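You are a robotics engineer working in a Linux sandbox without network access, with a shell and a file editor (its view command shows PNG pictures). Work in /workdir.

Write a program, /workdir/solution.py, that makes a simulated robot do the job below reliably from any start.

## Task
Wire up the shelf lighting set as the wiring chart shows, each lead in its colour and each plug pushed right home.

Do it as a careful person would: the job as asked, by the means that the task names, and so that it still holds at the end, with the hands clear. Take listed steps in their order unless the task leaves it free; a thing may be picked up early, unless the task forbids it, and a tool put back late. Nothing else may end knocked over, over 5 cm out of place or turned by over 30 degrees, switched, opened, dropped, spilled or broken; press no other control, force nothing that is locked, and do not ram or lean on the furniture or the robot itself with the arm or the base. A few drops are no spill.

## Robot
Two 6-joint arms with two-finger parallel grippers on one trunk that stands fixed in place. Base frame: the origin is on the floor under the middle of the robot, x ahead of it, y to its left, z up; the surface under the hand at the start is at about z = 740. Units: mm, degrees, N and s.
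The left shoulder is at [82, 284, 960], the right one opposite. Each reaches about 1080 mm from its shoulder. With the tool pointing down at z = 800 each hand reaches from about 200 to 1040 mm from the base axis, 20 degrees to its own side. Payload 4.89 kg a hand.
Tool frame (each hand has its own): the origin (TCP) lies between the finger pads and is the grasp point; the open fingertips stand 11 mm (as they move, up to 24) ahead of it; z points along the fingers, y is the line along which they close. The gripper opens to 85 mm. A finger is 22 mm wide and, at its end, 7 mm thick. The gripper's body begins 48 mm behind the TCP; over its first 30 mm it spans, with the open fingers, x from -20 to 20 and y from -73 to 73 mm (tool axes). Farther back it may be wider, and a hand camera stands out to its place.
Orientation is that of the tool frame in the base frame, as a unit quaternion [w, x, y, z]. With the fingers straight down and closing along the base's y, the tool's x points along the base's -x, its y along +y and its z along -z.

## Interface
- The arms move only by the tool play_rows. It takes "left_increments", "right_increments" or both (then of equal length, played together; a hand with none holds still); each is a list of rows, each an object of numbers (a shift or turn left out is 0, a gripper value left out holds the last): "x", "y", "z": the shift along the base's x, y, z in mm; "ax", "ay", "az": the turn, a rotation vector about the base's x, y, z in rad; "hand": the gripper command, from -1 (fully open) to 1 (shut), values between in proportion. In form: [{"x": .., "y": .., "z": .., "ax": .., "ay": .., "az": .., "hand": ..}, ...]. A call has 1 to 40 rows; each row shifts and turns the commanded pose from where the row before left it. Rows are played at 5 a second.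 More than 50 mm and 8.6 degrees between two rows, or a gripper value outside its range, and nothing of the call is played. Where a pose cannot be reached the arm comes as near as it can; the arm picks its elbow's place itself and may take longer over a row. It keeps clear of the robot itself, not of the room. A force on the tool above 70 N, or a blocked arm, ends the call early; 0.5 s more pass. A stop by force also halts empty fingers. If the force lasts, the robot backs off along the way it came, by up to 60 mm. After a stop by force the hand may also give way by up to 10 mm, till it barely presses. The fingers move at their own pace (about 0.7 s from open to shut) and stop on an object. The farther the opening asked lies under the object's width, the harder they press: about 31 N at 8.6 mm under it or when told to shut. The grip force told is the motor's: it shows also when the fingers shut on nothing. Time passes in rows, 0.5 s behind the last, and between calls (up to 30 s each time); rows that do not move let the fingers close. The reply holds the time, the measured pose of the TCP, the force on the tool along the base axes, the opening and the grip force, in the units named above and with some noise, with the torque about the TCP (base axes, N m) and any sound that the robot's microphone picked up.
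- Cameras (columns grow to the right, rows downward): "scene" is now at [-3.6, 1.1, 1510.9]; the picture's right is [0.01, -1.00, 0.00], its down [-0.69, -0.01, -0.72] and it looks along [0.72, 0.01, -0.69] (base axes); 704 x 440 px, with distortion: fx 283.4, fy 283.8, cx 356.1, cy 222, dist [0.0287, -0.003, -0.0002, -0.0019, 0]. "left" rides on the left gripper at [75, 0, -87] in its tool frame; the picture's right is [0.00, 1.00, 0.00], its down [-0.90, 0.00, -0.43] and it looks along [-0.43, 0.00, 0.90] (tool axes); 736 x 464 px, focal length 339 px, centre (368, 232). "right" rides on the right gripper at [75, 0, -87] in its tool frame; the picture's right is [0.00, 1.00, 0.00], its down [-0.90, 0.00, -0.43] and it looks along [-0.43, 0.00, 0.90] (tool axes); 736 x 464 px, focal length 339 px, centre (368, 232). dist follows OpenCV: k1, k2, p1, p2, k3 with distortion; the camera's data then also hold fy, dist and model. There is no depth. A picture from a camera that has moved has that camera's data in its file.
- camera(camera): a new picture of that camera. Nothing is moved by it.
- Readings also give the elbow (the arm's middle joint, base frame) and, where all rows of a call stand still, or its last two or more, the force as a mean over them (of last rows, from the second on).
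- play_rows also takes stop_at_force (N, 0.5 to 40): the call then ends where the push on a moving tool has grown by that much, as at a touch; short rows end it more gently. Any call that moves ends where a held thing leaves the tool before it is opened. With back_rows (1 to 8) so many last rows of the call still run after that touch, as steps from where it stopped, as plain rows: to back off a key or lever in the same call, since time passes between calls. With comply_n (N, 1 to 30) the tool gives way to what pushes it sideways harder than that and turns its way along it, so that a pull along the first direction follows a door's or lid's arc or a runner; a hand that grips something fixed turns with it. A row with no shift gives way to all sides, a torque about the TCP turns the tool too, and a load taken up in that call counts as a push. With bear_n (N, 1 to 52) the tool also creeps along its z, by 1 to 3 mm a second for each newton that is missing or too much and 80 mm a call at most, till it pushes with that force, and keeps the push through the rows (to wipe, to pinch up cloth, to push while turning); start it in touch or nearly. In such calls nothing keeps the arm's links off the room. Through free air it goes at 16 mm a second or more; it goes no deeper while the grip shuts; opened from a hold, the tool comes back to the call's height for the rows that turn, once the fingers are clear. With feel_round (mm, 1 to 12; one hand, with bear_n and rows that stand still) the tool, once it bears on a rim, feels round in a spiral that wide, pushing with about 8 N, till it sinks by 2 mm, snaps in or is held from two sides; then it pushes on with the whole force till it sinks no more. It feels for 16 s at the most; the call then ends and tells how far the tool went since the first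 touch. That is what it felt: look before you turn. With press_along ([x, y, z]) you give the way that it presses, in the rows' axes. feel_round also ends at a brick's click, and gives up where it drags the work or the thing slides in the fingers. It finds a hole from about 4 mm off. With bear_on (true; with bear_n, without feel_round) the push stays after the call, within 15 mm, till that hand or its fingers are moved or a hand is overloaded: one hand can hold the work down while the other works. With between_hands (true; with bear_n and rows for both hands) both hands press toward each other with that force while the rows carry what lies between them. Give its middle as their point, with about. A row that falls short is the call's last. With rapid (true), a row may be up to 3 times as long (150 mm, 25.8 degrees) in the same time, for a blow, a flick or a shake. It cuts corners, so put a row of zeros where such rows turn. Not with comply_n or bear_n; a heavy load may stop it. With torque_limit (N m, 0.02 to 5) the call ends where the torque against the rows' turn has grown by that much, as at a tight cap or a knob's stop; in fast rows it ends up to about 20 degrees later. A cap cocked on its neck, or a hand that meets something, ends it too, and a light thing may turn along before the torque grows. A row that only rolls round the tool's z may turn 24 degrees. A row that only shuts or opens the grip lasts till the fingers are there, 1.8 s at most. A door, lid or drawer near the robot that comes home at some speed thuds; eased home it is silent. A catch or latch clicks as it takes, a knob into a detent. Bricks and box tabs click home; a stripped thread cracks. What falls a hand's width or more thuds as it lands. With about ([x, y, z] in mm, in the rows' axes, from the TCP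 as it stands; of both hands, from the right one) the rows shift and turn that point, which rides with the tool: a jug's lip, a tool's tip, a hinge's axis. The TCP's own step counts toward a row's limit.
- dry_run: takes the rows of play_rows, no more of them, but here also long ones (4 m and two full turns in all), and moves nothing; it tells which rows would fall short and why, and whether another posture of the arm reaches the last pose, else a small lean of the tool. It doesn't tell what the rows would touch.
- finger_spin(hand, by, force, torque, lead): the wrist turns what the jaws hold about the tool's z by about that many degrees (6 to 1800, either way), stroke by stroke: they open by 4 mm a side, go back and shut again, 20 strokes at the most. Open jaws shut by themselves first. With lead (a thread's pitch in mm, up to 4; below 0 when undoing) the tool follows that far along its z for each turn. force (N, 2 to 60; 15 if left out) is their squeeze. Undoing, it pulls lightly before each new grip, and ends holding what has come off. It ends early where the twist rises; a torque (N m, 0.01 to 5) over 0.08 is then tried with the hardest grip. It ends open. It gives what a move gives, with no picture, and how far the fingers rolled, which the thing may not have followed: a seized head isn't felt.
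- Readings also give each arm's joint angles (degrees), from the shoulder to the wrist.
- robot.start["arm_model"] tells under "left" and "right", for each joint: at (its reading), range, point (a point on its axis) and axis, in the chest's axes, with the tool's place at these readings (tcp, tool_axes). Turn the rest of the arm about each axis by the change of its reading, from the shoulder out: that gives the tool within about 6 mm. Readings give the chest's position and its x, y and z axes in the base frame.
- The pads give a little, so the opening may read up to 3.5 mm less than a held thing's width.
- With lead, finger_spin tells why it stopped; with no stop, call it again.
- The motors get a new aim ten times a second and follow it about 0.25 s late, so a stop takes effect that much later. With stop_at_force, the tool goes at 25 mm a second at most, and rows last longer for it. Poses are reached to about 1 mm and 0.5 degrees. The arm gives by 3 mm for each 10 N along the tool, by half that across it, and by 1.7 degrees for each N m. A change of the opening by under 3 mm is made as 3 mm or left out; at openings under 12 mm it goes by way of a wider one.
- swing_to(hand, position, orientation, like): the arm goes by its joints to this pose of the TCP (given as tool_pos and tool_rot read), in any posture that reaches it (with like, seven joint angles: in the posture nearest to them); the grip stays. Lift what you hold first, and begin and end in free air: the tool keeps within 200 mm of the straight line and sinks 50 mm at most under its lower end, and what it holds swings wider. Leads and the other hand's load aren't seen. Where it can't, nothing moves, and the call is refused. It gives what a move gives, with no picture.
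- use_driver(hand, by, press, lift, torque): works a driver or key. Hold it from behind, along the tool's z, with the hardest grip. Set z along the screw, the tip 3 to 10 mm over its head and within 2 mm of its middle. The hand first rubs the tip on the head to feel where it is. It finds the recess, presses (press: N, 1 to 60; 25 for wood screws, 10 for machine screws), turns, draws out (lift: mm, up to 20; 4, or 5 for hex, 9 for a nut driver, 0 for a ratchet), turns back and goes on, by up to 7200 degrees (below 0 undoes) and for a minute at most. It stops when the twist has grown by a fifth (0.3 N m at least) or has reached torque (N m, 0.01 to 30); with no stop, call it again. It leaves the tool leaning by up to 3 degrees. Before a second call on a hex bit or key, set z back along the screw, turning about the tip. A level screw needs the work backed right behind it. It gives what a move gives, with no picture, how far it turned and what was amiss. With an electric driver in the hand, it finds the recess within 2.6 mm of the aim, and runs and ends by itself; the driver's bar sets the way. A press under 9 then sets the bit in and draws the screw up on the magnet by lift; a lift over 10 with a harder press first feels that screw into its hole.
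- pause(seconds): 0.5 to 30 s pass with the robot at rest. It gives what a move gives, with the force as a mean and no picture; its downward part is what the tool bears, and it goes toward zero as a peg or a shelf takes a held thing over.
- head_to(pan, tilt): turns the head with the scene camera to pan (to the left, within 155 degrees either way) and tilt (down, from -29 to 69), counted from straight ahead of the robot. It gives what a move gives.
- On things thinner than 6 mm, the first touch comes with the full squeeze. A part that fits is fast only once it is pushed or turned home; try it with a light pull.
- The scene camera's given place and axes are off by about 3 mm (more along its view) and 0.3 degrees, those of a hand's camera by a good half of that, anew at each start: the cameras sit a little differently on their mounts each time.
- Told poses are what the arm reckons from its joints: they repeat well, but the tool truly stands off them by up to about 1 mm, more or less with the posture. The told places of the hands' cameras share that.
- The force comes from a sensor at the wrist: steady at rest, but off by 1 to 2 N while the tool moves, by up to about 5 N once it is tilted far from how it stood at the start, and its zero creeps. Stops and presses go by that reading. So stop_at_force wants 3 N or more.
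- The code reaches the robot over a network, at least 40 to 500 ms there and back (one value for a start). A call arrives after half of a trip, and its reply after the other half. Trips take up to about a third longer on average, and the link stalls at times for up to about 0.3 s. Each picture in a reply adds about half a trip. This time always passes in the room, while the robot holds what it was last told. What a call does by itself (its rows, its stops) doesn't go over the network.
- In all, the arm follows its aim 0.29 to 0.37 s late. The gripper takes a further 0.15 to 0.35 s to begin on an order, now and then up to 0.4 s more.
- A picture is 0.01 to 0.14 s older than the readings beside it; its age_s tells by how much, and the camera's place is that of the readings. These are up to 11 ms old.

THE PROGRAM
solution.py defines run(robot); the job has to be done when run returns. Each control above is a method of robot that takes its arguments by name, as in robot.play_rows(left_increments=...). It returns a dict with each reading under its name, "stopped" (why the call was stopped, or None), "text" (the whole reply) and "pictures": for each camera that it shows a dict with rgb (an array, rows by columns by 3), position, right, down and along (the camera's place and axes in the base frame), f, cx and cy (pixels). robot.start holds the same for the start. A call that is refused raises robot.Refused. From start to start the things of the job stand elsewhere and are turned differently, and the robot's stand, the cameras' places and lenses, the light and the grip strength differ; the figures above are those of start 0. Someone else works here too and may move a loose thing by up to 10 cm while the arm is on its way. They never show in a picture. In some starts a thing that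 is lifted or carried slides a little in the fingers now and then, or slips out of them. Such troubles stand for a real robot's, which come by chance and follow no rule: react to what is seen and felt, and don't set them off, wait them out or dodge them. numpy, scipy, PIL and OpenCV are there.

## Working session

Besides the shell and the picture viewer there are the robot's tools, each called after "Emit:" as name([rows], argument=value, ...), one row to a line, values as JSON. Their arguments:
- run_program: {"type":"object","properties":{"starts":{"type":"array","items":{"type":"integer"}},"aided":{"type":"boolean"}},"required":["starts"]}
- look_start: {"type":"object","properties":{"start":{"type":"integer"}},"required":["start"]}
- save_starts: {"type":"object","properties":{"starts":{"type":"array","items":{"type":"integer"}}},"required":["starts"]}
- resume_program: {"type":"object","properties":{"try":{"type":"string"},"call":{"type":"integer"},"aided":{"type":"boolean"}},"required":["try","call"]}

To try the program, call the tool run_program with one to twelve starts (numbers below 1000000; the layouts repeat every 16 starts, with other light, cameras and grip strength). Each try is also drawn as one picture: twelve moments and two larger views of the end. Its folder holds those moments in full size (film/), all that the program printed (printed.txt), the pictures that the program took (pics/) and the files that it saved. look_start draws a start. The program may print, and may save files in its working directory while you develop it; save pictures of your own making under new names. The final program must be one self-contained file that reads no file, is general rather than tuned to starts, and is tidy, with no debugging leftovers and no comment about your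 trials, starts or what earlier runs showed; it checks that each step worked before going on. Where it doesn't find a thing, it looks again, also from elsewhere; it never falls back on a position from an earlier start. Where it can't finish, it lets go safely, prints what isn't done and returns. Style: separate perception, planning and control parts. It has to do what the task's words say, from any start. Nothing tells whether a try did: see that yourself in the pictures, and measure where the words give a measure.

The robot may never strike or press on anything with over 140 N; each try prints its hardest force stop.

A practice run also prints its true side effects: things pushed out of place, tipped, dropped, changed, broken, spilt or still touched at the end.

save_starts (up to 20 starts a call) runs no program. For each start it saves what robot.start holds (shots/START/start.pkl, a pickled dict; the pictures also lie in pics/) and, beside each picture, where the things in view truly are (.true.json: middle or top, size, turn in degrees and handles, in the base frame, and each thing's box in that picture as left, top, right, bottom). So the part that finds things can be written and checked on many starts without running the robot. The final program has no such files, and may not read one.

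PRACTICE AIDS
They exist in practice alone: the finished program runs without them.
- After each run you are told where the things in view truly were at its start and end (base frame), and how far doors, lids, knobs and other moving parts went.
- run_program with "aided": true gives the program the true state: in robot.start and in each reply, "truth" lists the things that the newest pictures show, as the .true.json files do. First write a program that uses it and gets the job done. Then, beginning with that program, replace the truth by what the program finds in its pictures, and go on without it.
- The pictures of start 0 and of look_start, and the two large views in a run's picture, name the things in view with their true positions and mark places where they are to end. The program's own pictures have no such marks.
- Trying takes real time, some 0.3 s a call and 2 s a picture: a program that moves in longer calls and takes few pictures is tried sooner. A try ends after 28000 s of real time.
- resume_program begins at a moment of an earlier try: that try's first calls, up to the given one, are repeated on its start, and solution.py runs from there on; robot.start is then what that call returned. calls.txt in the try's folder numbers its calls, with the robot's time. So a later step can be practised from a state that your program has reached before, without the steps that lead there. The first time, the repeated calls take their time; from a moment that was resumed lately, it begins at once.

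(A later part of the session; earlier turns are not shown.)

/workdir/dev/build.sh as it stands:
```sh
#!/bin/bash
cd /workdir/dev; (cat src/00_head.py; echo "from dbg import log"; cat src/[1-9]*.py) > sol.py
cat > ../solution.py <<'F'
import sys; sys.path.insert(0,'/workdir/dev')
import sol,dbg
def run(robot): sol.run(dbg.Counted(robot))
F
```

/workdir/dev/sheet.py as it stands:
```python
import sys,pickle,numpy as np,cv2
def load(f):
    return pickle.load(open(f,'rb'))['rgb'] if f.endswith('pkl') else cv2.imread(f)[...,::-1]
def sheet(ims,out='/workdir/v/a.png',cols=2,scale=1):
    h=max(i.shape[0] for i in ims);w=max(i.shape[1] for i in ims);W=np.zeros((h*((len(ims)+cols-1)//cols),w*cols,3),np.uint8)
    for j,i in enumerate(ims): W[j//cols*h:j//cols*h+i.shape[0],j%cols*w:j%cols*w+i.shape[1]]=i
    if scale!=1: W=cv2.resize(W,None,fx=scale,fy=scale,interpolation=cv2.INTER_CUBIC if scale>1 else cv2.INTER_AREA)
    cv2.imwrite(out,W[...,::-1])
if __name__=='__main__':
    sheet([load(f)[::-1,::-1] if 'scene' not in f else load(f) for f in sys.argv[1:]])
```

```bash
cd /workdir/dev && cat src/60_skills.py src/70_job.py dbg.py; cat ../solution.py
```

```text
# ======================================================================================
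# Control: handling plugs and cords
# ======================================================================================

class Mishap(Exception):
    """A step that didn't work; the hand has let go again."""


def shift_rows(shift, stride):
    """Rows that shift the commanded pose, whatever the tool meets."""
    count = max(1, math.ceil(np.linalg.norm(shift) / stride))
    return [dict(zip("xyz", map(float, shift / count))) for _ in range(count)]


class Skills:
    """Guarded motions that look at, pick up, carry and push home one plug."""
    CARRY_HEIGHT = 58.0
    CORD_PULL = 6.0
    STIFFNESS = 3.3                 # N for each mm that the commanded pose runs ahead of a blocked plug
    HOME_PUSH = 22.0
    HARDEST_PUSH = 34.0
    SEARCH = ((0, 0), (0, 2.3), (0, -2.3), (2.3, 0), (-2.3, 0), (0, 4.6), (0, -4.6), (2.3, 3), (-2.3, 3))

    def __init__(self, rig, bench):
        self.rig, self.bench, self.row = rig, bench, bench.row

    def let_go(self, hand, opening=20.0):
        self.rig.grip(hand, opening)
        pose = self.rig.pose(hand)
        back = pose.shifted(-25 * pose.axes[:, 2])
        self.rig.move(hand, back, back.shifted(30 * UP), stride=13)

    def inspect(self, hand, poses, guess):
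        """Looks at a plug from close by. Gives it and the points that other things take up round it."""
        looks = []
        for pose in poses:
            self.rig.bring(hand, pose, FULL_OPENING)
            looks.append(Look(self.rig.view(hand), self.bench))
        plug, quality = fit_plug(looks, guess, (6, 4, 3, 8, 6, 10), starts=(0, 4, -4, 9, -9, 14, -14))
        log("inspect", plug, "quality %.2f" % quality, looks=looks, plug=plug)
        if quality < 0.3:
            raise Mishap("the plug isn't where it was seen")
        return plug, things_round(looks, plug, self.bench)

    def hover(self, hand, pose, opening):
        """Stops short of a grip and looks between the fingers."""
        above = pose.shifted(-32 * pose.axes[:, 2])
        self.rig.bring(hand, above, opening)
        self.rig.settle(hand, above)
        return Look(self.rig.view(hand), self.bench)

    def pick(self, hand, plug, grasp):
        """Grips a plug where it lies and tells how it is held."""
        rig = self.rig
        look = self.hover(hand, grasp.pose, grasp.opening)
        seen, quality = fit_plug([look], plug, (1.5, 2, 0.3, 2, 0.5, 1))
        log("pregrasp", (seen.centre - plug.centre) @ frame(plug.heading), "quality %.2f" % quality, looks=[look], plug=seen)
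        if quality < 0.25:
            raise Mishap("the plug has been moved")
        shift = (seen.centre - plug.centre) * [1, 1, 0]
        plug, pose = replace(plug, centre=plug.centre + shift), grasp.pose.shifted(shift)
        if rig.move(hand, pose.shifted(-18 * pose.axes[:, 2]), pose, stride=4, stop_at_force=5)["stopped"]:
            log("descent stopped", rig.point(hand) - pose.point)
            if rig.point(hand)[2] > pose.point[2] + 3.5:
                self.let_go(hand, grasp.opening)
                raise Mishap("the fingers met something beside the plug")
        rig.grip(hand, 0)
        log("gripped", rig.opening(hand), rig.reading[hand + "_gripper_force"], rig.point(hand) - pose.point)
        if abs(rig.opening(hand) - BODY_WIDTH) > 1.6:
            self.let_go(hand, grasp.opening)
            raise Mishap("the fingers didn't shut on the plug alone")
        hold = Hold.of(plug, rig.pose(hand))
        if grasp.back_out:
            low = rig.pose(hand).shifted(3 * UP)
            self.carry(hand, low, low.shifted(-grasp.back_out * direction(plug.heading)))
        return hold

    def carry(self, hand, *poses):
        """Moves a held plug and tells whether it got there; it stops where the cord is caught."""
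        reply = self.rig.move(hand, *poses, stride=20, stop_at_force=self.CORD_PULL)
        log("carried", self.rig.point(hand), self.rig.force(hand), self.rig.opening(hand), reply.get("heard"), reply["stopped"])
        if self.rig.opening(hand) < BODY_WIDTH - 3:
            self.let_go(hand)
            raise Mishap("the plug slipped out of the fingers")
        return not reply["stopped"]

    def carry_over(self, hand, hold, centre, heading):
        """Takes a held plug to above a place, turning it where there is room."""
        here = hold.plug_at(self.rig.pose(hand))
        lifted, goal = (np.array([*point[:2], self.bench.z + self.CARRY_HEIGHT]) for point in (here.centre, centre))
        clear = lifted + min(self.row.gap(lifted) - 85, 0) * self.row.inward
        return self.carry(hand, hold.pose_for(lifted, here.heading), hold.pose_for(clear, here.heading),
                          hold.pose_for(clear + 0.4 * (goal - clear), heading), hold.pose_for(goal, heading))

    def put_down(self, hand, hold, place):
        """Lays a held plug on the bench at a place, or as near as its cord allows."""
        self.carry_over(hand, hold, place.centre, place.heading)
        here = hold.plug_at(self.rig.pose(hand))
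        self.rig.move(hand, hold.pose_for(np.r_[here.centre[:2], self.bench.z + BODY_WIDTH / 2], here.heading),
                      stride=5, stop_at_force=4)
        self.let_go(hand, 24.0)

    def look_in_hand(self, hand, hold):
        """The newest picture, the hold as it shows it, and by how much that differs; None if it can't be told."""
        view, pose = self.rig.view(hand), self.rig.pose(hand)
        expected = hold.plug_at(pose)
        plug, sharpness = held_plug(view, expected)
        log("held", (plug.centre - expected.centre) @ frame(plug.heading), "pitch %.0f sharp %.2f" % (plug.pitch - expected.pitch, sharpness),
            looks=[Look(view, self.bench)], plug=plug, expected=expected)
        return view, plug, sharpness

    def plug_in(self, hand, hold, socket):
        """Takes a held plug to its socket and pushes it home. Gives None, having let go, or else
        what went wrong, still holding it."""
        rig, row = self.rig, self.row
        before = hold.at_socket(socket.point, row, -14)
        if not (self.carry_over(hand, hold, socket.point - 85 * row.inward, row.heading)
                and self.carry(hand, before.at_height(rig.point(hand)[2]), before)):
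            return "the cord is caught"
        rig.settle(hand, before)
        view, plug, sharpness = self.look_in_hand(hand, hold)
        slip = np.linalg.norm(plug.centre - hold.plug_at(rig.pose(hand)).centre)
        swing = abs(plug.pitch - hold.plug_at(rig.pose(hand)).pitch)
        if sharpness < 0.45 or slip > 4 or swing > 7:
            return "the plug has slid in the fingers"
        if slip > 1.6:
            hold = Hold.of(plug, rig.pose(hand))
        seen = socket_in_view(view, socket.point, row)
        log("socket", None if seen is None else seen - socket.point)
        aim = socket.point if seen is None else socket.point + ((seen - socket.point) @ row.leftward) * row.leftward
        for aside, up in self.SEARCH:
            rig.settle(hand, hold.at_socket(aim + aside * row.leftward + up * UP, row, -4))
            if self.push_home(hand, hold):
                self.let_go(hand)
                return None
            if rig.opening(hand) < BODY_WIDTH - 3:
                break
        self.carry(hand, rig.pose(hand).shifted(-15 * row.inward))
        return "the plug doesn't go into its socket"

    def push_home(self, hand, hold):
        """Pushes a plug straight ahead from just before a socket. If it snaps home the hand eases off,
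        and if not it comes back."""
        rig, inward = self.rig, self.row.inward
        rest, length, sounds, travel = rig.force(hand), PIN_LENGTH[hold.colour], [], 0.0

        def advance(distance):
            nonlocal travel
            travel += distance
            sounds.append(str(rig.play({hand: shift_rows(distance * inward, 2.5) + [{}, {}]}).get("heard")))
            result = -self.row.gap(hold.plug_at(rig.pose(hand)).tip), (rest - rig.force(hand)) @ inward
            log(" push", "%.1f: depth %.1f force %.1f" % (travel, *result), rig.force(hand) - rest, sounds[-1])
            return result

        depth, push = advance(9.0)
        if depth > 1.3:
            depth, push = advance(length - 2)
            for _ in range(6):
                snapped = any("snap" in sound for sound in sounds)
                wanted = self.HOME_PUSH if snapped else self.HARDEST_PUSH
                if push > wanted - 2 or depth > length + (2 if snapped else 5):
                    break
                depth, push = advance(float(np.clip((wanted - push) / self.STIFFNESS, 0.8, 2.5)))
            if any("snap" in sound for sound in sounds) or (length - 1.6 < depth < length + 0.5 and push > self.HOME_PUSH):
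                advance(-max(push - 4, 0) / self.STIFFNESS)
                return True
        advance(-travel)
        return False

    def rake(self, hand, plug, pose):
        """Draws a plug away from the boxes under the fingertips."""
        rig = self.rig
        rig.bring(hand, pose.shifted(60 * UP), 8.0)
        if not rig.move(hand, pose.shifted(10 * UP), stride=10, stop_at_force=6)["stopped"]:
            rig.settle(hand, pose.shifted(10 * UP))
            rig.move(hand, pose.shifted(-7 * UP), stride=1.5, stop_at_force=4)
        log("rake", pose.tilt, rig.point(hand) - pose.point)
        on_top = rig.point(hand)[2] < pose.point[2] + 6
        stroke = 14.0 if pose.tilt >= 0 else 60 - self.row.gap(plug.centre)
        rows = [{"z": -2.6}, {}] + shift_rows(-stroke * self.row.inward, 2.0) if on_top else []
        rig.play({hand: rows + shift_rows(32 * UP, 8.0)})
        if not on_top:
            raise Mishap("the fingers met something over the plug")

    def tow(self, colour, tow):
        """Pulls a plug into the open by its cord."""
        rig, hand = self.rig, tow.hand
        look = self.hover(hand, tow.pose, TOW_OPENING)
        offset = cord_offset(look, colour, tow.place, tow.pose.heading)
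        log("cord", tow.place, tow.pose.heading, tow.pose.tilt, tow.last.point, "offset", offset, looks=[look], plug=Plug(colour, tow.place, tow.pose.heading))
        if offset is None:
            raise Mishap("the cord doesn't lie free where it was seen")
        pose = tow.pose.shifted(offset * direction(tow.pose.heading + 90))
        rig.move(hand, pose.shifted(-28 * pose.axes[:, 2]), pose.shifted(4 * UP), stride=5, stop_at_force=5)
        rig.move(hand, pose.shifted(-3 * UP), stride=1.5, stop_at_force=3)
        touch = rig.point(hand)[2] - pose.point[2]
        rig.play({hand: [{"z": 0.8}, {"hand": 1.0}, {}]})
        log("cord grip", "touch %.1f" % touch, rig.opening(hand), rig.force(hand))
        if not 1.0 < rig.opening(hand) < 5.5:
            self.let_go(hand, TOW_OPENING)
            raise Mishap("the fingers didn't shut on the cord alone")
        reply = rig.move(hand, rig.pose(hand).shifted(12 * UP), pose.towards(tow.last, 0.25).shifted(30 * UP),
                         pose.towards(tow.last, 0.8).shifted(30 * UP), tow.last.shifted(9 * UP), stride=20, stop_at_force=self.CORD_PULL)
        log("towed", rig.point(hand), rig.opening(hand), reply.get("heard"), reply["stopped"])
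        self.let_go(hand, TOW_OPENING)
        if reply["stopped"]:
            raise Mishap("the cord was caught or slipped")


# ======================================================================================
# The job
# ======================================================================================

class Job:
    MOST_STEPS = 45

    def __init__(self, robot):
        self.rig = Rig(robot)
        self.bench = self.skills = self.pairs = None
        self.seated = []
        self.leads = []
        self.tried = []
        self.shunned = []

    def find_set(self):
        rig, views = self.rig, {hand: [] for hand in HANDS}
        for k in range(4):
            rig.travel({"left": Pose(np.array([840, 600 - 160 * k, BENCH_Z + 144]), 0, 45),
                        "right": Pose(np.array([840, -40 - 160 * k, BENCH_Z + 144]), 0, 45)}, FULL_OPENING)
            for hand in HANDS:
                views[hand].append(rig.view(hand))
        for hand in HANDS:
            rig.mounts[hand] = true_mount(views[hand])
            for view in views[hand]:
                view.place = view.from_tool(rig.mounts[hand])
        row = find_row(views["left"] + views["right"], BENCH_Z)
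        self.bench = Bench(BENCH_Z, row)
        self.skills = Skills(rig, self.bench)
        hand = hands_for(row.middle)[0]
        rig.bring(hand, Pose.for_camera(row.middle + [-135, -20, 211], 0, 56.6), FULL_OPENING)
        self.pairs = wiring(row, read_chart(rig.view(hand)))

    def survey(self, shift):
        """Maps the bench and finds the leads that aren't finished."""
        views = []
        for poses in survey_poses(self.bench.row, shift):
            self.rig.travel(poses, FULL_OPENING)
            views += [self.rig.view(hand) for hand in HANDS]
        if self.bench.extent is None:
            self.bench.extent = BenchMap([Look(view, self.bench) for view in views], self.bench).bench_extent()
        bench_map = BenchMap([Look(view, self.bench) for view in views], self.bench)
        lost = [plug.socket.name for plug in self.seated if not bench_map.shows_seated(plug)]
        if lost:
            log("UNSEATED?", lost)
        earlier, self.leads = self.leads, []
        for colour in COLOURS:
            pairs = [pair for pair in self.unfinished() if pair[0].colour == colour]
            started = [plug for plug in self.seated if any(plug.socket in pair for pair in pairs)]
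            if pairs:
                self.leads += find_leads(bench_map, colour, len(pairs), started, self.seated, earlier)
        log("survey", [(lead.colour[0], len(lead.ends), round(min(lead.sureness, 99))) for lead in self.leads], bench_map=bench_map, leads=self.leads, job=self)
        return bench_map

    def unfinished(self):
        taken = {plug.socket for plug in self.seated}
        return [pair for pair in self.pairs if not set(pair) <= taken]

    def plug_in(self, bench_map, task):
        """Picks a plug up and plugs it in or, where no hand can do both, lays it nearer to its socket."""
        arms, skills, row = self.rig.arms, self.skills, self.bench.row
        choice = serving_hand(arms, task.plug, task.socket, self.bench) or serving_hand(arms, task.plug, None, self.bench)
        if choice is None or np.isinf(task.plug.doubt) or self.bench.margin(task.plug.centre) < 3:
            return False
        looker, poses = next(((hand, poses) for hand in (choice[0], other_hand(choice[0]))
                              if (poses := close_up_poses(arms[hand], task.plug, self.bench))), (None, None))
        if poses is None:
            return False
        log("STEP plug", task.plug, task.socket.name)
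        plug, things = skills.inspect(looker, poses, task.plug)
        direct = serving_hand(arms, plug, task.socket, self.bench)
        hand, tilt = direct or serving_hand(arms, plug, None, self.bench) or choice
        grasp = plug_grasp(plug, tilt, things, self.seated, self.bench)
        log("grasp", hand, tilt, grasp)
        if grasp is None:
            raise Mishap("there is no room for the fingers")
        hold = skills.pick(hand, plug, grasp)
        trouble = None
        if direct:
            via = drawing_out(arms[hand], hold, bench_map, task, self.seated)
            if via is not None:
                log("draw out", via)
                skills.carry_over(hand, hold, via.centre, via.heading)
            trouble = skills.plug_in(hand, hold, task.socket)
            if trouble is None:
                self.seated.append(seated_plug(task.socket, row))
                task.lead.ends[task.lead.ends.index(task.plug)] = self.seated[-1]
                return True
        near = plug.centre if trouble == "the cord is caught" else task.socket.point - 130 * row.inward
        place = resting_place(arms, hand, bench_map, task, near) or plug
        log("put down", place)
        skills.put_down(hand, hold, place)
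        task.lead.ends[task.lead.ends.index(task.plug)] = place
        if trouble:
            raise Mishap(trouble)
        return True

    def rake(self, bench_map, task):
        if np.isinf(task.plug.doubt) or self.bench.row.gap(task.plug.centre) > 52:
            return False
        plan = rake_plan(self.rig.arms, task.plug, self.seated, self.bench)
        if plan is not None:
            log("STEP rake", task.plug)
            self.skills.rake(plan[0], task.plug, plan[1])
        return plan is not None

    def tow(self, bench_map, task):
        plan = tow_plan(self.rig.arms, bench_map, task, self.seated, self.shunned[-4:])
        if plan is not None:
            log("STEP tow", task.plug)
            self.shunned.append(plan.place)
            self.skills.tow(task.lead.colour, plan)
        return plan is not None

    def take_step(self, bench_map):
        """Does the most promising thing, preferring what hasn't been tried where a plug now lies."""
        steps = []
        for task in open_tasks(bench_map, self.leads, self.pairs, self.seated):
            for way, effort in ((self.plug_in, 0), (self.rake, 10), (self.tow, 160)):
                tries = sum(name == way.__name__ and np.linalg.norm(place - task.plug.centre) < 5 for name, place in self.tried)
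                steps.append((task.rank + effort + 330 * tries, way, task))
        for _, way, task in sorted(steps, key=lambda step: step[0]):
            try:
                if not way(bench_map, task):
                    continue
            except Mishap as mishap:
                log("MISHAP", mishap)
            self.tried.append((way.__name__, task.plug.centre))
            return True
        return False

    def run(self):
        self.find_set()
        self.work()

    def work(self):
        idle = 0
        for _ in range(self.MOST_STEPS):
            bench_map = self.survey(np.array([0.0, 45.0 * idle * (-1) ** idle, 0.0]))
            if not self.unfinished() or idle > 2:
                break
            idle = 0 if self.take_step(bench_map) else idle + 1
        self.rig.travel({hand: parking(hand) for hand in HANDS})
        print("seated", len(self.seated))


def run(robot):
    Job(robot).run()
"""development only: logging to log.txt and pictures"""
import numpy as np,cv2,pickle,os,sys,time
np.set_printoptions(precision=1,suppress=True,linewidth=250)
N=[0];CALLS=[0];F=open('log.txt','w') if os.path.basename(os.getcwd())!='dev' else sys.stdout
def fmt(a):
    if type(a).__name__=='Plug': return '%s%s h%.0f p%.0f r%.0f'%(a.colour,a.centre,a.heading,a.pitch,a.roll)
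    if type(a).__name__=='Grasp': return 'open %.1f cost %.1f z %.1f'%(a.opening,a.cost,a.pose.point[2])
    return str(a)[:260]
def small(v):
    import copy
    v=copy.copy(v);v.rgb=cv2.imencode('.jpg',v.rgb,[1,97,cv2.IMWRITE_JPEG_SAMPLING_FACTOR,cv2.IMWRITE_JPEG_SAMPLING_FACTOR_444])[1];return v
def log(*a,looks=None,plug=None,bench_map=None,leads=None,job=None,**kw):
    import viz
    tag=''
    if looks is not None or bench_map is not None:
        N[0]+=1;tag='%03d_%s'%(N[0],a[0].strip().split()[0])
        if looks is not None:
            pickle.dump(dict(views=[small(l.view) for l in looks],plug=plug,**kw),open(tag+'.pkl','wb'))
        else:
            cv2.imwrite(tag+'.jpg',viz.draw(bench_map,leads)[...,::-1])
            st={k:v for k,v in job.__dict__.items() if k not in('rig','skills')}
            pickle.dump(dict(views=[small(l.view) for l in bench_map.looks],leads=leads,job=st,mounts=job.rig.mounts,mount_axes=job.rig.mount_axes,call=CALLS[0]),open(tag+'.pkl','wb'))
    print('[%d]'%CALLS[0],*map(fmt,a),tag[:3] and '#'+tag[:3],file=F,flush=True)
class Counted:
    def __init__(s,r,start=None): s.r=r;s.start=start or r.start;s.Refused=r.Refused
    def __getattr__(s,k):
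        def f(**kw):
            CALLS[0]+=1;return getattr(s.r,k)(**kw)
        return f
import sys; sys.path.insert(0,'/workdir/dev')
import sol,dbg
def run(robot): sol.run(dbg.Counted(robot))
```

```bash
cd /workdir/dev && ./build.sh && python -c "import sol"
```

```text
(no output)
```

Emit:
run_program(starts=[7,8,0,13], aided=true)

```text
start 7: the program ran to its end; ended at 1229 s after 665 calls; force stops 0; side effects: none; picture: runs/011_start7/film.png
truly, at the start (base frame, mm): red lead middle [662.0, 21.0, 743.0]; red plug middle [646.0, 282.0, 746.0], turned 3.0 degrees; red plug middle [678.0, -240.0, 746.0], turned -177.0 degrees; yellow lead middle [730.0, 89.0, 743.0]; yellow plug middle [717.0, 352.0, 746.0], turned 3.0 degrees; yellow plug middle [744.0, -174.0, 746.0], turned -177.0 degrees; blue lead middle [814.0, -65.0, 743.0]; blue plug middle [799.0, 197.0, 746.0], turned 4.0 degrees; blue plug middle [850.0, -325.0, 746.0], turned -172.0 degrees; white lead middle [642.0, -103.0, 743.0]; white plug middle [644.0, 158.0, 746.0], turned 0.0 degrees; white plug middle [639.0, -364.0, 746.0], turned 180.0 degrees; white lead middle [728.0, -217.0, 743.0]; white plug middle [722.0, 44.0, 746.0], turned 2.0 degrees; white plug middle [736.0, -478.0, 746.0], turned -178.0 degrees; white lead middle [795.0, -74.0, 743.0]
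truly, at the end (base frame, mm): red lead middle [758.0, 194.0, 750.0]; red plug middle [881.0, 325.0, 764.0], turned -90.0 degrees; red plug middle [881.0, 55.0, 764.0], turned -90.0 degrees; yellow lead middle [756.0, 143.0, 749.0]; yellow plug middle [883.0, 235.0, 764.0], turned -90.0 degrees; yellow plug middle [883.0, 20.0, 764.0], turned -90.0 degrees; blue lead middle [757.0, 85.0, 748.0]; blue plug middle [883.0, 145.0, 764.0], turned -90.0 degrees; blue plug middle [883.0, -14.0, 764.0], turned -91.0 degrees; white lead middle [774.0, -199.0, 751.0]; white plug middle [881.0, -50.0, 764.0], turned -90.0 degrees; white plug middle [881.0, -377.0, 764.0], turned -91.0 degrees; white lead middle [771.0, -288.0, 750.0]; white plug middle [881.0, -120.0, 764.0], turned -90.0 degrees; white plug middle [881.0, -452.0, 764.0], turned -90.0 degrees; white lead middle [805.0, -100.0, 751.0]
seated 14

start 8: the program crashed; ended at 18 s after 15 calls; force stops 0; side effects: none; picture: runs/011_start8/film.png
truly, at the start (base frame, mm): red lead middle [773.0, 192.0, 743.0]; red plug middle [767.0, 451.0, 746.0], turned -1.0 degrees; red plug middle [782.0, -68.0, 746.0], turned -179.0 degrees; yellow lead middle [747.0, 85.0, 743.0]; yellow plug middle [754.0, 348.0, 746.0], turned -3.0 degrees; yellow plug middle [751.0, -178.0, 746.0], turned 180.0 degrees; blue lead middle [760.0, 109.0, 744.0]; blue plug middle [810.0, 360.0, 746.0], turned -12.0 degrees; blue plug middle [681.0, -134.0, 746.0], turned 168.0 degrees; white lead middle [653.0, 14.0, 743.0]; white plug middle [640.0, 275.0, 746.0], turned 3.0 degrees; white plug middle [667.0, -247.0, 746.0], turned -177.0 degrees; white lead middle [723.0, -51.0, 743.0]; white plug middle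 [712.0, 205.0, 746.0], turned -11.0 degrees; white plug middle [722.0, -310.0, 746.0], turned -176.0 degrees; white lead middle [766.0, -92.0, 743.0]
truly, at the end (base frame, mm): red lead middle [773.0, 192.0, 743.0]; red plug middle [782.0, -68.0, 746.0], turned -179.0 degrees; yellow lead middle [747.0, 85.0, 743.0]; yellow plug middle [751.0, -178.0, 746.0], turned 180.0 degrees; blue lead middle [760.0, 109.0, 744.0]; blue plug middle [681.0, -134.0, 746.0], turned 168.0 degrees; white lead middle [653.0, 14.0, 743.0]; white plug middle [667.0, -247.0, 746.0], turned -177.0 degrees; white lead middle [723.0, -51.0, 743.0]; white plug middle [712.0, 205.0, 746.0], turned -11.0 degrees; white plug middle [722.0, -310.0, 746.0], turned -176.0 degrees; white lead middle [766.0, -92.0, 743.0]; white plug middle [772.0, 169.0, 746.0], turned -5.0 degrees; white plug middle [759.0, -354.0, 746.0], turned 178.0 degrees; white lead middle [850.0, 36.0, 743.0]; white plug middle [825.0, -224.0, 746.0], turned 175.0 degrees
Traceback (most recent call last):
  File "solution.py", line 3, in run
    def run(robot): sol.run(dbg.Counted(robot))
                    ~~~~~~~^^^^^^^^^^^^^^^^^^^^
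  File "/workdir/dev/sol.py", line 1858, in run
    Job(robot).run()
    ~~~~~~~~~~~~~~^^
  File "/workdir/dev/sol.py", line 1843, in run
    self.find_set()
    ~~~~~~~~~~~~~^^
  File "/workdir/dev/sol.py", line 1742, in find_set
    self.pairs = wiring(row, read_chart(rig.view(hand)))
                 ~~~~~~^^^^^^^^^^^^^^^^^^^^^^^^^^^^^^^^^
  File "/workdir/dev/sol.py", line 1068, in wiring
    if letters is None or len(channels) != len(chart):
                                           ~~~^^^^^^^
TypeError: object of type 'NoneType' has no len()

start 0: the program ran to its end; ended at 1349 s after 718 calls; force stops 0; side effects: none; picture: runs/011_start0/film.png
truly, at the start (base frame, mm): red lead middle [656.0, 198.0, 743.0]; red plug middle [654.0, 460.0, 746.0], turned 0.0 degrees; red plug middle [657.0, -63.0, 746.0], turned -180.0 degrees; yellow lead middle [864.0, 39.0, 743.0]; yellow plug middle [853.0, 300.0, 746.0], turned 2.0 degrees; yellow plug middle [882.0, -223.0, 746.0], turned -176.0 degrees; blue lead middle [757.0, 51.0, 743.0]; blue plug middle [770.0, 314.0, 746.0], turned -3.0 degrees; blue plug middle [746.0, -212.0, 746.0], turned 177.0 degrees; white lead middle [631.0, 55.0, 743.0]; white plug middle [638.0, 316.0, 746.0], turned -2.0 degrees; white plug middle [623.0, -206.0, 746.0], turned 178.0 degrees; white lead middle [696.0, 18.0, 743.0]; white plug middle [711.0, 279.0, 746.0], turned -4.0 degrees; white plug middle [679.0, -243.0, 746.0], turned 176.0 degrees; white lead middle [803.0, -123.0, 744.0]
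truly, at the end (base frame, mm): red lead middle [758.0, 294.0, 750.0]; red plug middle [881.0, 425.0, 764.0], turned -90.0 degrees; red plug middle [881.0, 155.0, 764.0], turned -90.0 degrees; yellow lead middle [755.0, 238.0, 750.0]; yellow plug middle [883.0, 335.0, 764.0], turned -90.0 degrees; yellow plug middle [883.0, 120.0, 764.0], turned -90.0 degrees; blue lead middle [763.0, 209.0, 753.0]; blue plug middle [883.0, 245.0, 764.0], turned -90.0 degrees; blue plug middle [883.0, 85.0, 764.0], turned -90.0 degrees; white lead middle [772.0, -109.0, 750.0]; white plug middle [881.0, 50.0, 764.0], turned -90.0 degrees; white plug middle [881.0, -278.0, 764.0], turned -90.0 degrees; white lead middle [766.0, -3.0, 748.0]; white plug middle [881.0, 15.0, 764.0], turned -90.0 degrees; white plug middle [881.0, -130.0, 764.0], turned -90.0 degrees; white lead middle [816.0, -153.0, 750.0]
seated 14

start 13: the program ran to its end; ended at 1252 s after 691 calls; force stops 0; side effects: none; picture: runs/011_start13/film.png
truly, at the start (base frame, mm): red lead middle [671.0, 409.0, 743.0]; red plug middle [658.0, 670.0, 746.0], turned 3.0 degrees; red plug middle [684.0, 148.0, 746.0], turned -177.0 degrees; yellow lead middle [825.0, 411.0, 743.0]; yellow plug middle [768.0, 666.0, 746.0], turned 9.0 degrees; yellow plug middle [887.0, 157.0, 747.0], turned -177.0 degrees; blue lead middle [872.0, 236.0, 743.0]; blue plug middle [863.0, 500.0, 746.0], turned 2.0 degrees; blue plug middle [882.0, -26.0, 746.0], turned -177.0 degrees; white lead middle [656.0, 219.0, 743.0]; white plug middle [643.0, 480.0, 746.0], turned 3.0 degrees; white plug middle [669.0, -42.0, 746.0], turned -177.0 degrees; white lead middle [815.0, 270.0, 743.0]; white plug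 middle [821.0, 531.0, 746.0], turned 1.0 degrees; white plug middle [811.0, 9.0, 746.0], turned 179.0 degrees; white lead middle [771.0, 153.0, 743.0]
truly, at the end (base frame, mm): red lead middle [758.0, 494.0, 751.0]; red plug middle [881.0, 625.0, 764.0], turned -90.0 degrees; red plug middle [881.0, 355.0, 764.0], turned -90.0 degrees; yellow lead middle [757.0, 451.0, 750.0]; yellow plug middle [883.0, 535.0, 764.0], turned -90.0 degrees; yellow plug middle [883.0, 320.0, 764.0], turned -90.0 degrees; blue lead middle [767.0, 416.0, 755.0]; blue plug middle [884.0, 445.0, 764.0], turned -90.0 degrees; blue plug middle [883.0, 285.0, 764.0], turned 90.0 degrees; white lead middle [761.0, 66.0, 751.0]; white plug middle [881.0, 215.0, 764.0], turned -90.0 degrees; white plug middle [881.0, -78.0, 764.0], turned -90.0 degrees; white lead middle [763.0, 94.0, 751.0]; white plug middle [881.0, 145.0, 764.0], turned -90.0 degrees; white plug middle [881.0, -4.0, 764.0], turned -90.0 degrees; white lead middle [781.0, 35.0, 753.0]
seated 14
```

View /workdir/runs/011_start7/film.png

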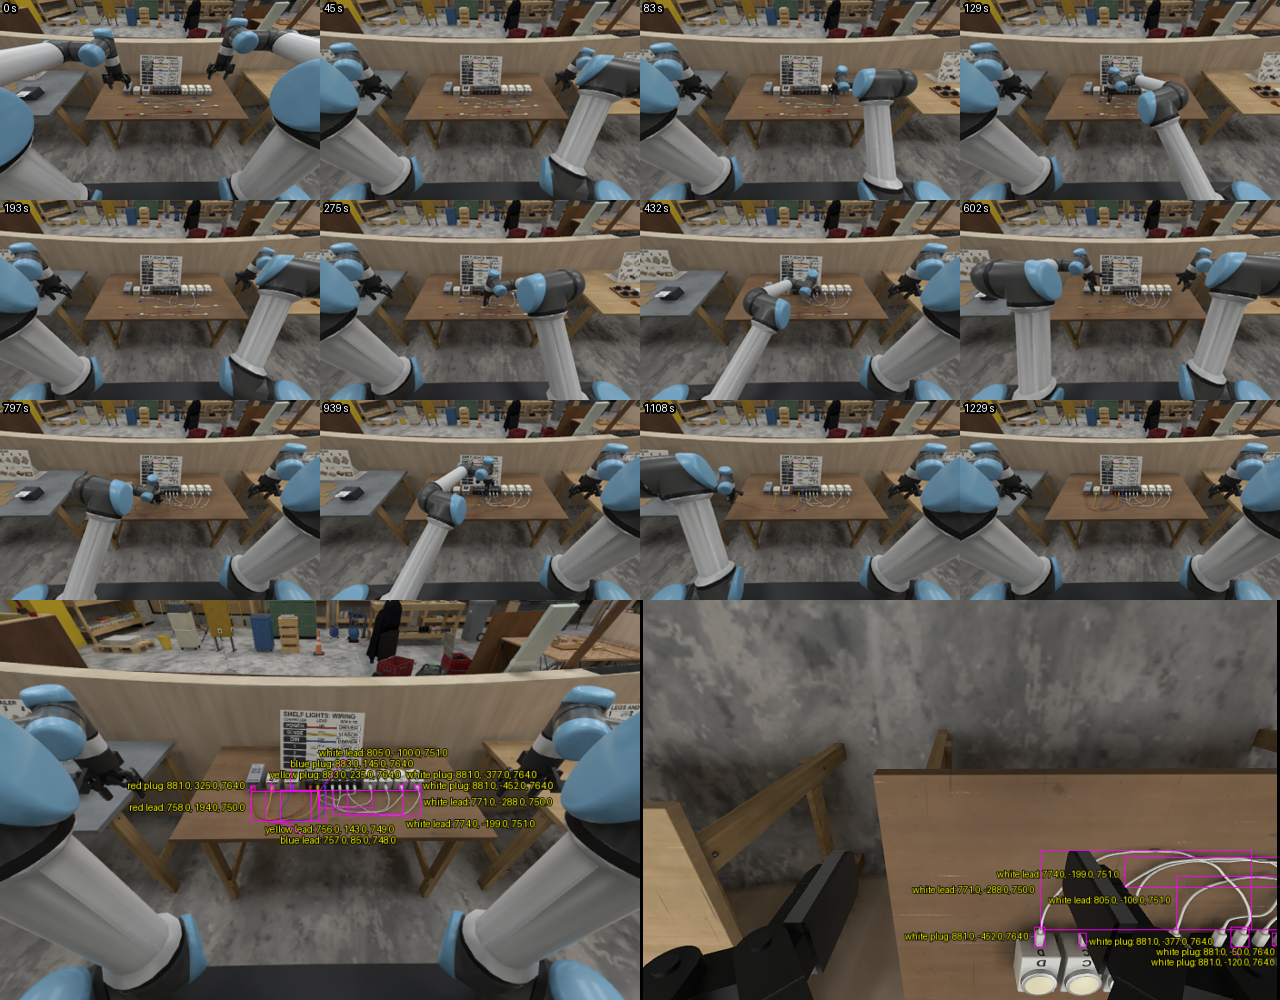

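```bash
cd /workdir; for s in 7 0 13; do echo == $s; grep -E "STEP|MISHAP|UNSEATED|draw out|put down|towed|cord grip|survey" runs/011_start$s/log.txt | cut -c1-170; done; ls runs/011_start8 runs/011_start8/pics
```

```text
== 7
[27] survey [('r', 2, 99), ('y', 2, 99), ('b', 2, 99), ('w', 2, 99), ('w', 2, 99), ('w', 2, 99), ('w', 2, 99)] #001
[27] STEP plug white[ 801.3 -381.4  746.5] h-88 p0 r0 light B 
[67] survey [('r', 2, 99), ('y', 2, 99), ('b', 2, 99), ('w', 2, 99), ('w', 2, 99), ('w', 2, 99), ('w', 2, 99)] #005
[67] STEP plug white[764.3 118.6 746.5] h92 p0 r0 channel 4 
[109] survey [('r', 2, 99), ('y', 2, 81), ('b', 2, 99), ('w', 2, 99), ('w', 2, 99), ('w', 2, 99)] #009
[109] STEP plug white[ 736.3 -477.4  746.5] h-88 p0 r0 light D 
[149] survey [('r', 2, 99), ('y', 2, 99), ('b', 2, 99), ('w', 2, 99), ('w', 2, 99), ('w', 2, 99)] #013
[149] STEP plug white[717.3 -14.4 746.5] h90 p0 r0 channel 3 
[189] survey [('r', 2, 99), ('y', 2, 99), ('b', 2, 99), ('w', 2, 57), ('w', 2, 99)] #017
[189] STEP plug white[ 747.3 -327.4  746.5] h-82 p0 r0 light A 
[226] survey [('r', 2, 99), ('y', 2, 99), ('b', 2, 99), ('w', 2, 99), ('w', 2, 99)] #021
[226] STEP plug white[847.3 168.6 746.5] h80 p0 r0 channel 2 
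[263] survey [('r', 2, 99), ('y', 2, 99), ('b', 2, 99), ('w', 2, 99)] #025
[263] STEP plug white[ 640.3 -362.4  746.5] h-90 p0 r0 light C 
[302] survey [('r', 2, 99), ('y', 2, 99), ('b', 2, 99), ('w', 2, 99)] #029
[302] STEP plug white[640.3   8.6 746.5] h90 p0 r0 channel 1 
[340] survey [('r', 2, 99), ('y', 2, 99), ('b', 2, 99)] #033
[340] STEP plug blue[799.3 194.6 746.5] h95 p0 r0 the other blue socket 
[354] draw out blue[765.3 508.  740. ] h90 p0 r0 
[379] survey [('r', 2, 92), ('y', 2, 99), ('b', 2, 99)] #037
[379] STEP plug blue[819.3  -8.4 746.5] h-65 p0 r0 the controller's blue socket 
[394] MISHAP the fingers met something beside the plug 
[406] survey [('r', 2, 99), ('y', 2, 99), ('b', 2, 99)] #040
[406] STEP tow blue[821.3 -10.4 746.5] h-40 p0 r0 
[413] cord grip touch -0.4 1.9 [ 0.1 -0.3  0.1] 
[414] towed [738.4  58.6 773.7] 1.9 None None 
[428] survey [('r', 2, 99), ('y', 2, 99), ('b', 2, 99)] #042
[428] STEP plug blue[780.3  24.6 746.5] h-25 p0 r0 the controller's blue socket 
[465] survey [('r', 2, 99), ('y', 2, 99)] #046
[465] STEP plug yellow[717.3 349.6 746.5] h92 p0 r0 the other yellow socket 
[479] draw out yellow[743.3 563.  740. ] h90 p0 r0 
[508] survey [('r', 2, 99), ('y', 2, 99)] #050
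[508] STEP plug yellow[744.3  20.6 746.5] h-100 p0 r0 the controller's yellow socket 
[528] put down yellow[753.3  -3.  746.5] h-80 p0 r0 
[532] MISHAP the plug has slid in the fingers 
[544] survey [('r', 2, 99), ('y', 2, 99)] #054
[544] STEP plug yellow[753.3 -15.4 746.5] h-60 p0 r0 the controller's yellow socket 
[583] survey [('r', 2, 99)] #058
[583] STEP plug red[646.3 281.6 746.5] h95 p0 r0 the other red socket 
[597] draw out red[728.3 568.  740. ] h90 p0 r0 
[625] survey [('r', 2, 99)] #062
[625] STEP plug red[688.3  42.6 746.5] h-65 p0 r0 the controller's red socket 
[664] survey [] #066
== 0
[27] survey [('r', 2, 99), ('y', 2, 99), ('b', 2, 99), ('w', 2, 99), ('w', 2, 99), ('w', 2, 99), ('w', 2, 99)] #001
[27] STEP plug white[ 802.5 -244.7  746.5] h-100 p0 r0 light B 
[67] survey [('r', 2, 99), ('y', 2, 99), ('b', 2, 99), ('w', 2, 99), ('w', 2, 99), ('w', 2, 99), ('w', 2, 99)] #005
[67] STEP rake white[882.5 231.3 746.5] h78 p0 r0 
[84] survey [('r', 2, 99), ('y', 2, 99), ('b', 2, 99), ('w', 2, 99), ('w', 2, 99), ('w', 2, 99), ('w', 2, 99)] #006
[84] STEP plug white[840.5 232.3 746.5] h92 p0 r0 channel 4 
[91] MISHAP there is no room for the fingers 
[103] survey [('r', 2, 99), ('y', 2, 99), ('b', 2, 99), ('w', 2, 99), ('w', 2, 99), ('w', 2, 99), ('w', 2, 99)] #008
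[103] STEP tow white[839.5 232.3 746.5] h92 p0 r0 
[112] cord grip touch -0.0 2.1 [0.  0.9 0.7] 
[113] towed [742.9  71.9 774.7] 2.1 None None 
[127] survey [('r', 2, 99), ('y', 2, 99), ('b', 2, 99), ('w', 2, 99), ('w', 2, 99), ('w', 2, 99), ('w', 2, 99)] #010
[127] STEP plug white[801.5 123.3 746.5] h28 p0 r0 channel 4 
[165] survey [('r', 2, 99), ('y', 2, 99), ('b', 2, 99), ('w', 2, 99), ('w', 2, 99), ('w', 2, 99)] #014
[165] STEP plug white[ 741.5 -375.7  746.5] h-105 p0 r0 light D 
[203] survey [('r', 2, 99), ('y', 2, 99), ('b', 2, 99), ('w', 2, 99), ('w', 2, 99), ('w', 2, 99)] #018
[203] STEP rake white[859.5  85.3 746.5] h68 p0 r0 
[220] survey [('r', 2, 99), ('y', 2, 99), ('b', 2, 99), ('w', 2, 99), ('w', 2, 99), ('w', 2, 99)] #019
[220] STEP plug white[839.5  87.3 746.5] h80 p0 r0 channel 3 
[255] survey [('r', 2, 99), ('y', 2, 99), ('b', 2, 99), ('w', 2, 99), ('w', 2, 99)] #023
[255] STEP plug white[ 679.5 -241.7  746.5] h-92 p0 r0 light A 
[293] survey [('r', 2, 99), ('y', 2, 99), ('b', 2, 99), ('w', 2, 99), ('w', 2, 99)] #027
[293] STEP plug white[712.5 269.3 746.5] h85 p0 r0 channel 2 
[328] survey [('r', 2, 99), ('y', 2, 99), ('b', 2, 99), ('w', 2, 99)] #031
[328] STEP plug white[ 623.5 -204.7  746.5] h-92 p0 r0 light C 
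[364] survey [('r', 2, 99), ('y', 2, 99), ('b', 2, 99), ('w', 2, 99)] #035
[364] STEP plug white[630.5 110.3 746.5] h92 p0 r0 channel 1 
[403] survey [('r', 2, 99), ('y', 2, 99), ('b', 2, 99)] #039
[403] STEP plug blue[769.5 311.3 746.5] h88 p0 r0 the other blue socket 
[417] draw out blue[746.5 595.9 740. ] h90 p0 r0 
[447] survey [('r', 2, 99), ('y', 2, 99), ('b', 2, 99)] #043
[447] STEP plug blue[714.5  76.3 746.5] h-70 p0 r0 the controller's blue socket 
[486] survey [('r', 2, 99), ('y', 2, 99)] #047
[486] STEP plug yellow[842.5 285.3 746.5] h78 p0 r0 the other yellow socket 
[499] draw out yellow[765.5 650.9 740. ] h90 p0 r0 
[527] survey [('r', 2, 99), ('y', 2, 99)] #051
[527] STEP plug yellow[813.5  68.3 746.5] h-90 p0 r0 the controller's yellow socket 
[585] put down yellow[765.6 142.9 746.5] h-80 p0 r0 
[589] MISHAP the plug doesn't go into its socket 
[601] survey [('r', 2, 99), ('y', 2, 99)] #055
[601] STEP plug yellow[769.5 137.3 746.5] h-42 p0 r0 the controller's yellow socket 
[638] survey [('r', 2, 99)] #059
[638] STEP plug red[654.5 458.3 746.5] h85 p0 r0 the other red socket 
[650] draw out red[695.5 665.9 740. ] h90 p0 r0 
[678] survey [('r', 2, 99)] #063
[678] STEP plug red[663.5 138.3 746.5] h-70 p0 r0 the controller's red socket 
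[717] survey [] #067
== 13
[27] survey [('r', 2, 99), ('y', 2, 99), ('b', 2, 99), ('w', 2, 99), ('w', 2, 99), ('w', 2, 99), ('w', 2, 99)] #001
[27] STEP plug white[810.8   9.1 746.5] h-90 p0 r0 light B 
[70] survey [('r', 2, 99), ('y', 2, 99), ('b', 2, 99), ('w', 2, 99), ('w', 2, 99), ('w', 2, 99), ('w', 2, 99)] #005
[70] STEP plug white[815.8 460.1 746.5] h80 p0 r0 channel 4 
[105] survey [('r', 2, 99), ('y', 2, 99), ('b', 2, 99), ('w', 2, 99), ('w', 2, 99), ('w', 2, 99)] #009
[105] STEP plug white[ 769.8 -106.9  746.5] h-90 p0 r0 light D 
[142] survey [('r', 2, 99), ('y', 2, 99), ('b', 2, 99), ('w', 2, 55), ('w', 2, 55), ('w', 2, 99)] #013
[142] STEP plug white[763.8 302.1 746.5] h82 p0 r0 channel 3 
[180] survey [('r', 2, 99), ('y', 2, 99), ('b', 2, 99), ('w', 2, 99), ('w', 2, 99)] #017
[180] STEP rake white[ 887.8 -187.9  746.5] h-82 p0 r0 
[200] survey [('r', 2, 99), ('y', 2, 99), ('b', 2, 99), ('w', 2, 99), ('w', 2, 99)] #018
[200] STEP rake white[ 876.8 -186.9  746.5] h-85 p0 r0 
[220] survey [('r', 2, 99), ('y', 2, 99), ('b', 2, 99), ('w', 2, 99), ('w', 2, 99)] #019
[220] STEP plug white[ 838.8 -184.9  746.5] h-90 p0 r0 light A 
[257] survey [('r', 1, 99), ('y', 1, 99), ('b', 2, 99), ('w', 1, 99), ('w', 2, 99)] #023
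[257] STEP tow white[913.1  -2.1 746.5] h91 p0 r0 
[266] cord grip touch -0.3 1.9 [ 1.6 -0.2  1.1] 
[267] towed [ 830.2 -139.1  777. ] 1.9 None stopped in row 2 (right hand): the force on the tool changed by as much as was asked; the commanded pose now lies on the row's
[269] MISHAP the cord was caught or slipped 
[281] survey [('r', 2, 99), ('y', 2, 99), ('b', 2, 99), ('w', 1, 99), ('w', 2, 99)] #025
[281] STEP tow white[917.5 185.9 746.5] h3 p0 r0 
[290] cord grip touch 0.3 1.9 [-1.1 -0.6  0.3] 
[291] towed [775.3 155.1 781.3] 1.9 None stopped in row 3 (left hand): the force on the tool changed by as much as was asked; the commanded pose now lies on the row's lin
[293] MISHAP the cord was caught or slipped 
[305] survey [('r', 2, 99), ('y', 2, 99), ('b', 2, 99), ('w', 1, 99), ('w', 2, 99)] #027
[305] STEP tow white[917.  187.9 746.5] h10 p0 r0 
[312] cord grip touch 0.4 1.9 [-0.9 -0.8  0.2] 
[313] towed [753.4 142.4 781.2] 1.9 None stopped in row 3 (left hand): the force on the tool changed by as much as was asked; the commanded pose now lies on the row's lin
[315] MISHAP the cord was caught or slipped 
[327] survey [('r', 2, 99), ('y', 2, 99), ('b', 2, 99), ('w', 1, 99), ('w', 2, 99)] #029
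[327] STEP plug white[668.8 -42.9 746.5] h-88 p0 r0 light C 
[364] survey [('r', 2, 99), ('y', 2, 99), ('b', 2, 99), ('w', 2, 13), ('w', 2, 13)] #033
[364] STEP plug white[821.8 327.1 746.5] h100 p0 r0 channel 1 
[402] survey [('r', 2, 99), ('y', 2, 99), ('b', 2, 99), ('w', 2, 99)] #037
[402] STEP plug white[645.8 341.1 746.5] h95 p0 r0 channel 2 
[442] survey [('r', 2, 99), ('y', 2, 99), ('b', 2, 99)] #041
[442] STEP rake blue[863.8 496.1 746.5] h92 p0 r0 
[462] survey [('r', 2, 99), ('y', 2, 99), ('b', 2, 99)] #042
[462] STEP plug blue[838.8 496.1 746.5] h95 p0 r0 the other blue socket 
[476] draw out blue[765.8 798.  740. ] h90 p0 r0 
[504] survey [('r', 2, 99), ('y', 2, 99), ('b', 1, 99)] #046
[504] STEP plug yellow[767.8 664.1 746.5] h98 p0 r0 the other yellow socket 
[517] draw out yellow[765.8 888.  740. ] h90 p0 r0 
[544] survey [('r', 2, 99), ('y', 2, 99), ('b', 2, 99)] #050
[544] STEP plug blue[824.8 312.1 746.5] h-95 p0 r0 the controller's blue socket 
[580] survey [('r', 2, 99), ('y', 2, 99)] #054
[580] STEP plug yellow[846.8 351.1 746.5] h-20 p0 r0 the controller's yellow socket 
[615] survey [('r', 2, 99)] #058
[615] STEP plug red[657.8 672.1 746.5] h95 p0 r0 the other red socket 
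[629] draw out red[695.8 868.3 740. ] h90 p0 r0 
[655] survey [('r', 2, 99)] #062
[655] STEP plug red[680.8 346.1 746.5] h-65 p0 r0 the controller's red socket 
[690] survey [] #066
runs/011_start8:
calls.txt
film
film.png
log.txt
pics
printed.txt
solution.py

runs/011_start8/pics:
000_left.json
000_left.png
000_right.json
000_right.png
000_scene.json
000_scene.png
002_left.json
002_left.png
003_right.json
003_right.png
006_left.json
006_left.png
007_right.json
007_right.png
009_left.json
009_left.png
010_right.json
010_right.png
012_left.json
012_left.png
013_right.json
013_right.png
017_left.json
017_left.png
```

View /workdir/runs/011_start8/pics/017_left.png

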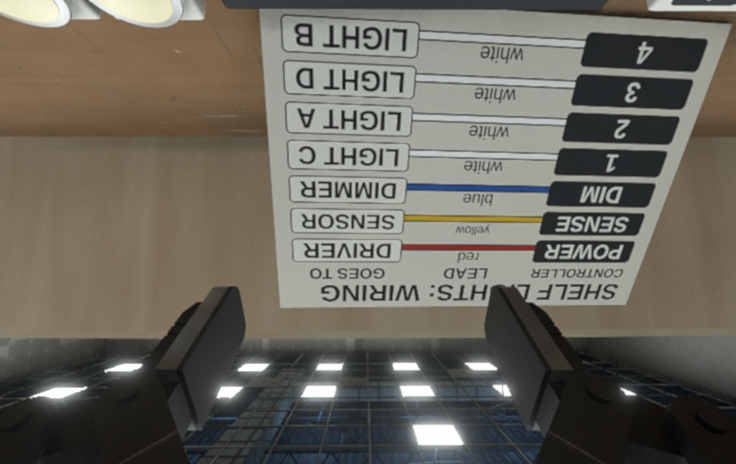

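```bash
cd /workdir/dev; cat sv.py cv.py; python sv.py 011_13:#19,#23,#25,#29,#33
```

```text
import sys,glob,cv2,os
from sheet import sheet
if os.path.exists('/workdir/v/a.png'): os.remove('/workdir/v/a.png')
ims=[]
for a in sys.argv[1:]:
    run,_,sel=a.partition(':');F=sorted(glob.glob(f'/workdir/runs/{run.replace("_","_start")}/*survey.jpg'))
    if sel:
        idx=[]
        for s in sel.split(','):
            idx+=[i for i,f in enumerate(F) if os.path.basename(f).startswith(s[1:].zfill(3))] if s[0]=='#' else [int(s)]
        F=[F[i] for i in idx]
    for f in F:
        im=cv2.imread(f)[...,::-1].copy();cv2.putText(im,run+' #'+os.path.basename(f)[:3],(5,325),0,.7,(255,255,0),2);ims.append(im)
sheet(ims,cols=1 if len(ims)<=3 else 2,scale=1 if len(ims)<=3 else .72)
import sys,glob,cv2,os,pickle,numpy as np,sol,viz
from sheet import sheet
def ld(run,k):
    d=pickle.load(open(glob.glob(f'/workdir/runs/{run.replace("_","_start")}/{int(k):03d}_*.pkl')[0],'rb'))
    for v in d['views']: v.rgb=cv2.imdecode(v.rgb,1)
    return d
def job(run): return pickle.load(open(sorted(glob.glob(f'/workdir/runs/{run.replace("_","_start")}/*survey.pkl'))[0],'rb'))['job']
if __name__=='__main__':
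    if os.path.exists('/workdir/v/a.png'): os.remove('/workdir/v/a.png')
    ims=[]
    for a in sys.argv[1:]:
        run,_,sel=a.partition(':');b=job(run)['bench']
        for k in sel.split(','):
            d=ld(run,k);L=[sol.Look(v,b) for v in d['views']]
            pts=sol.things_round(L,d['plug'],b) if len(L)>1 else None
            for l in L:
                im=viz.outline(l,d['plug'],S=2.3,pts=pts);cv2.putText(im,run+' #'+k,(3,14),0,.5,(255,255,0),1);ims.append(im)
    sheet(ims,cols=min(6,len(ims)))
```

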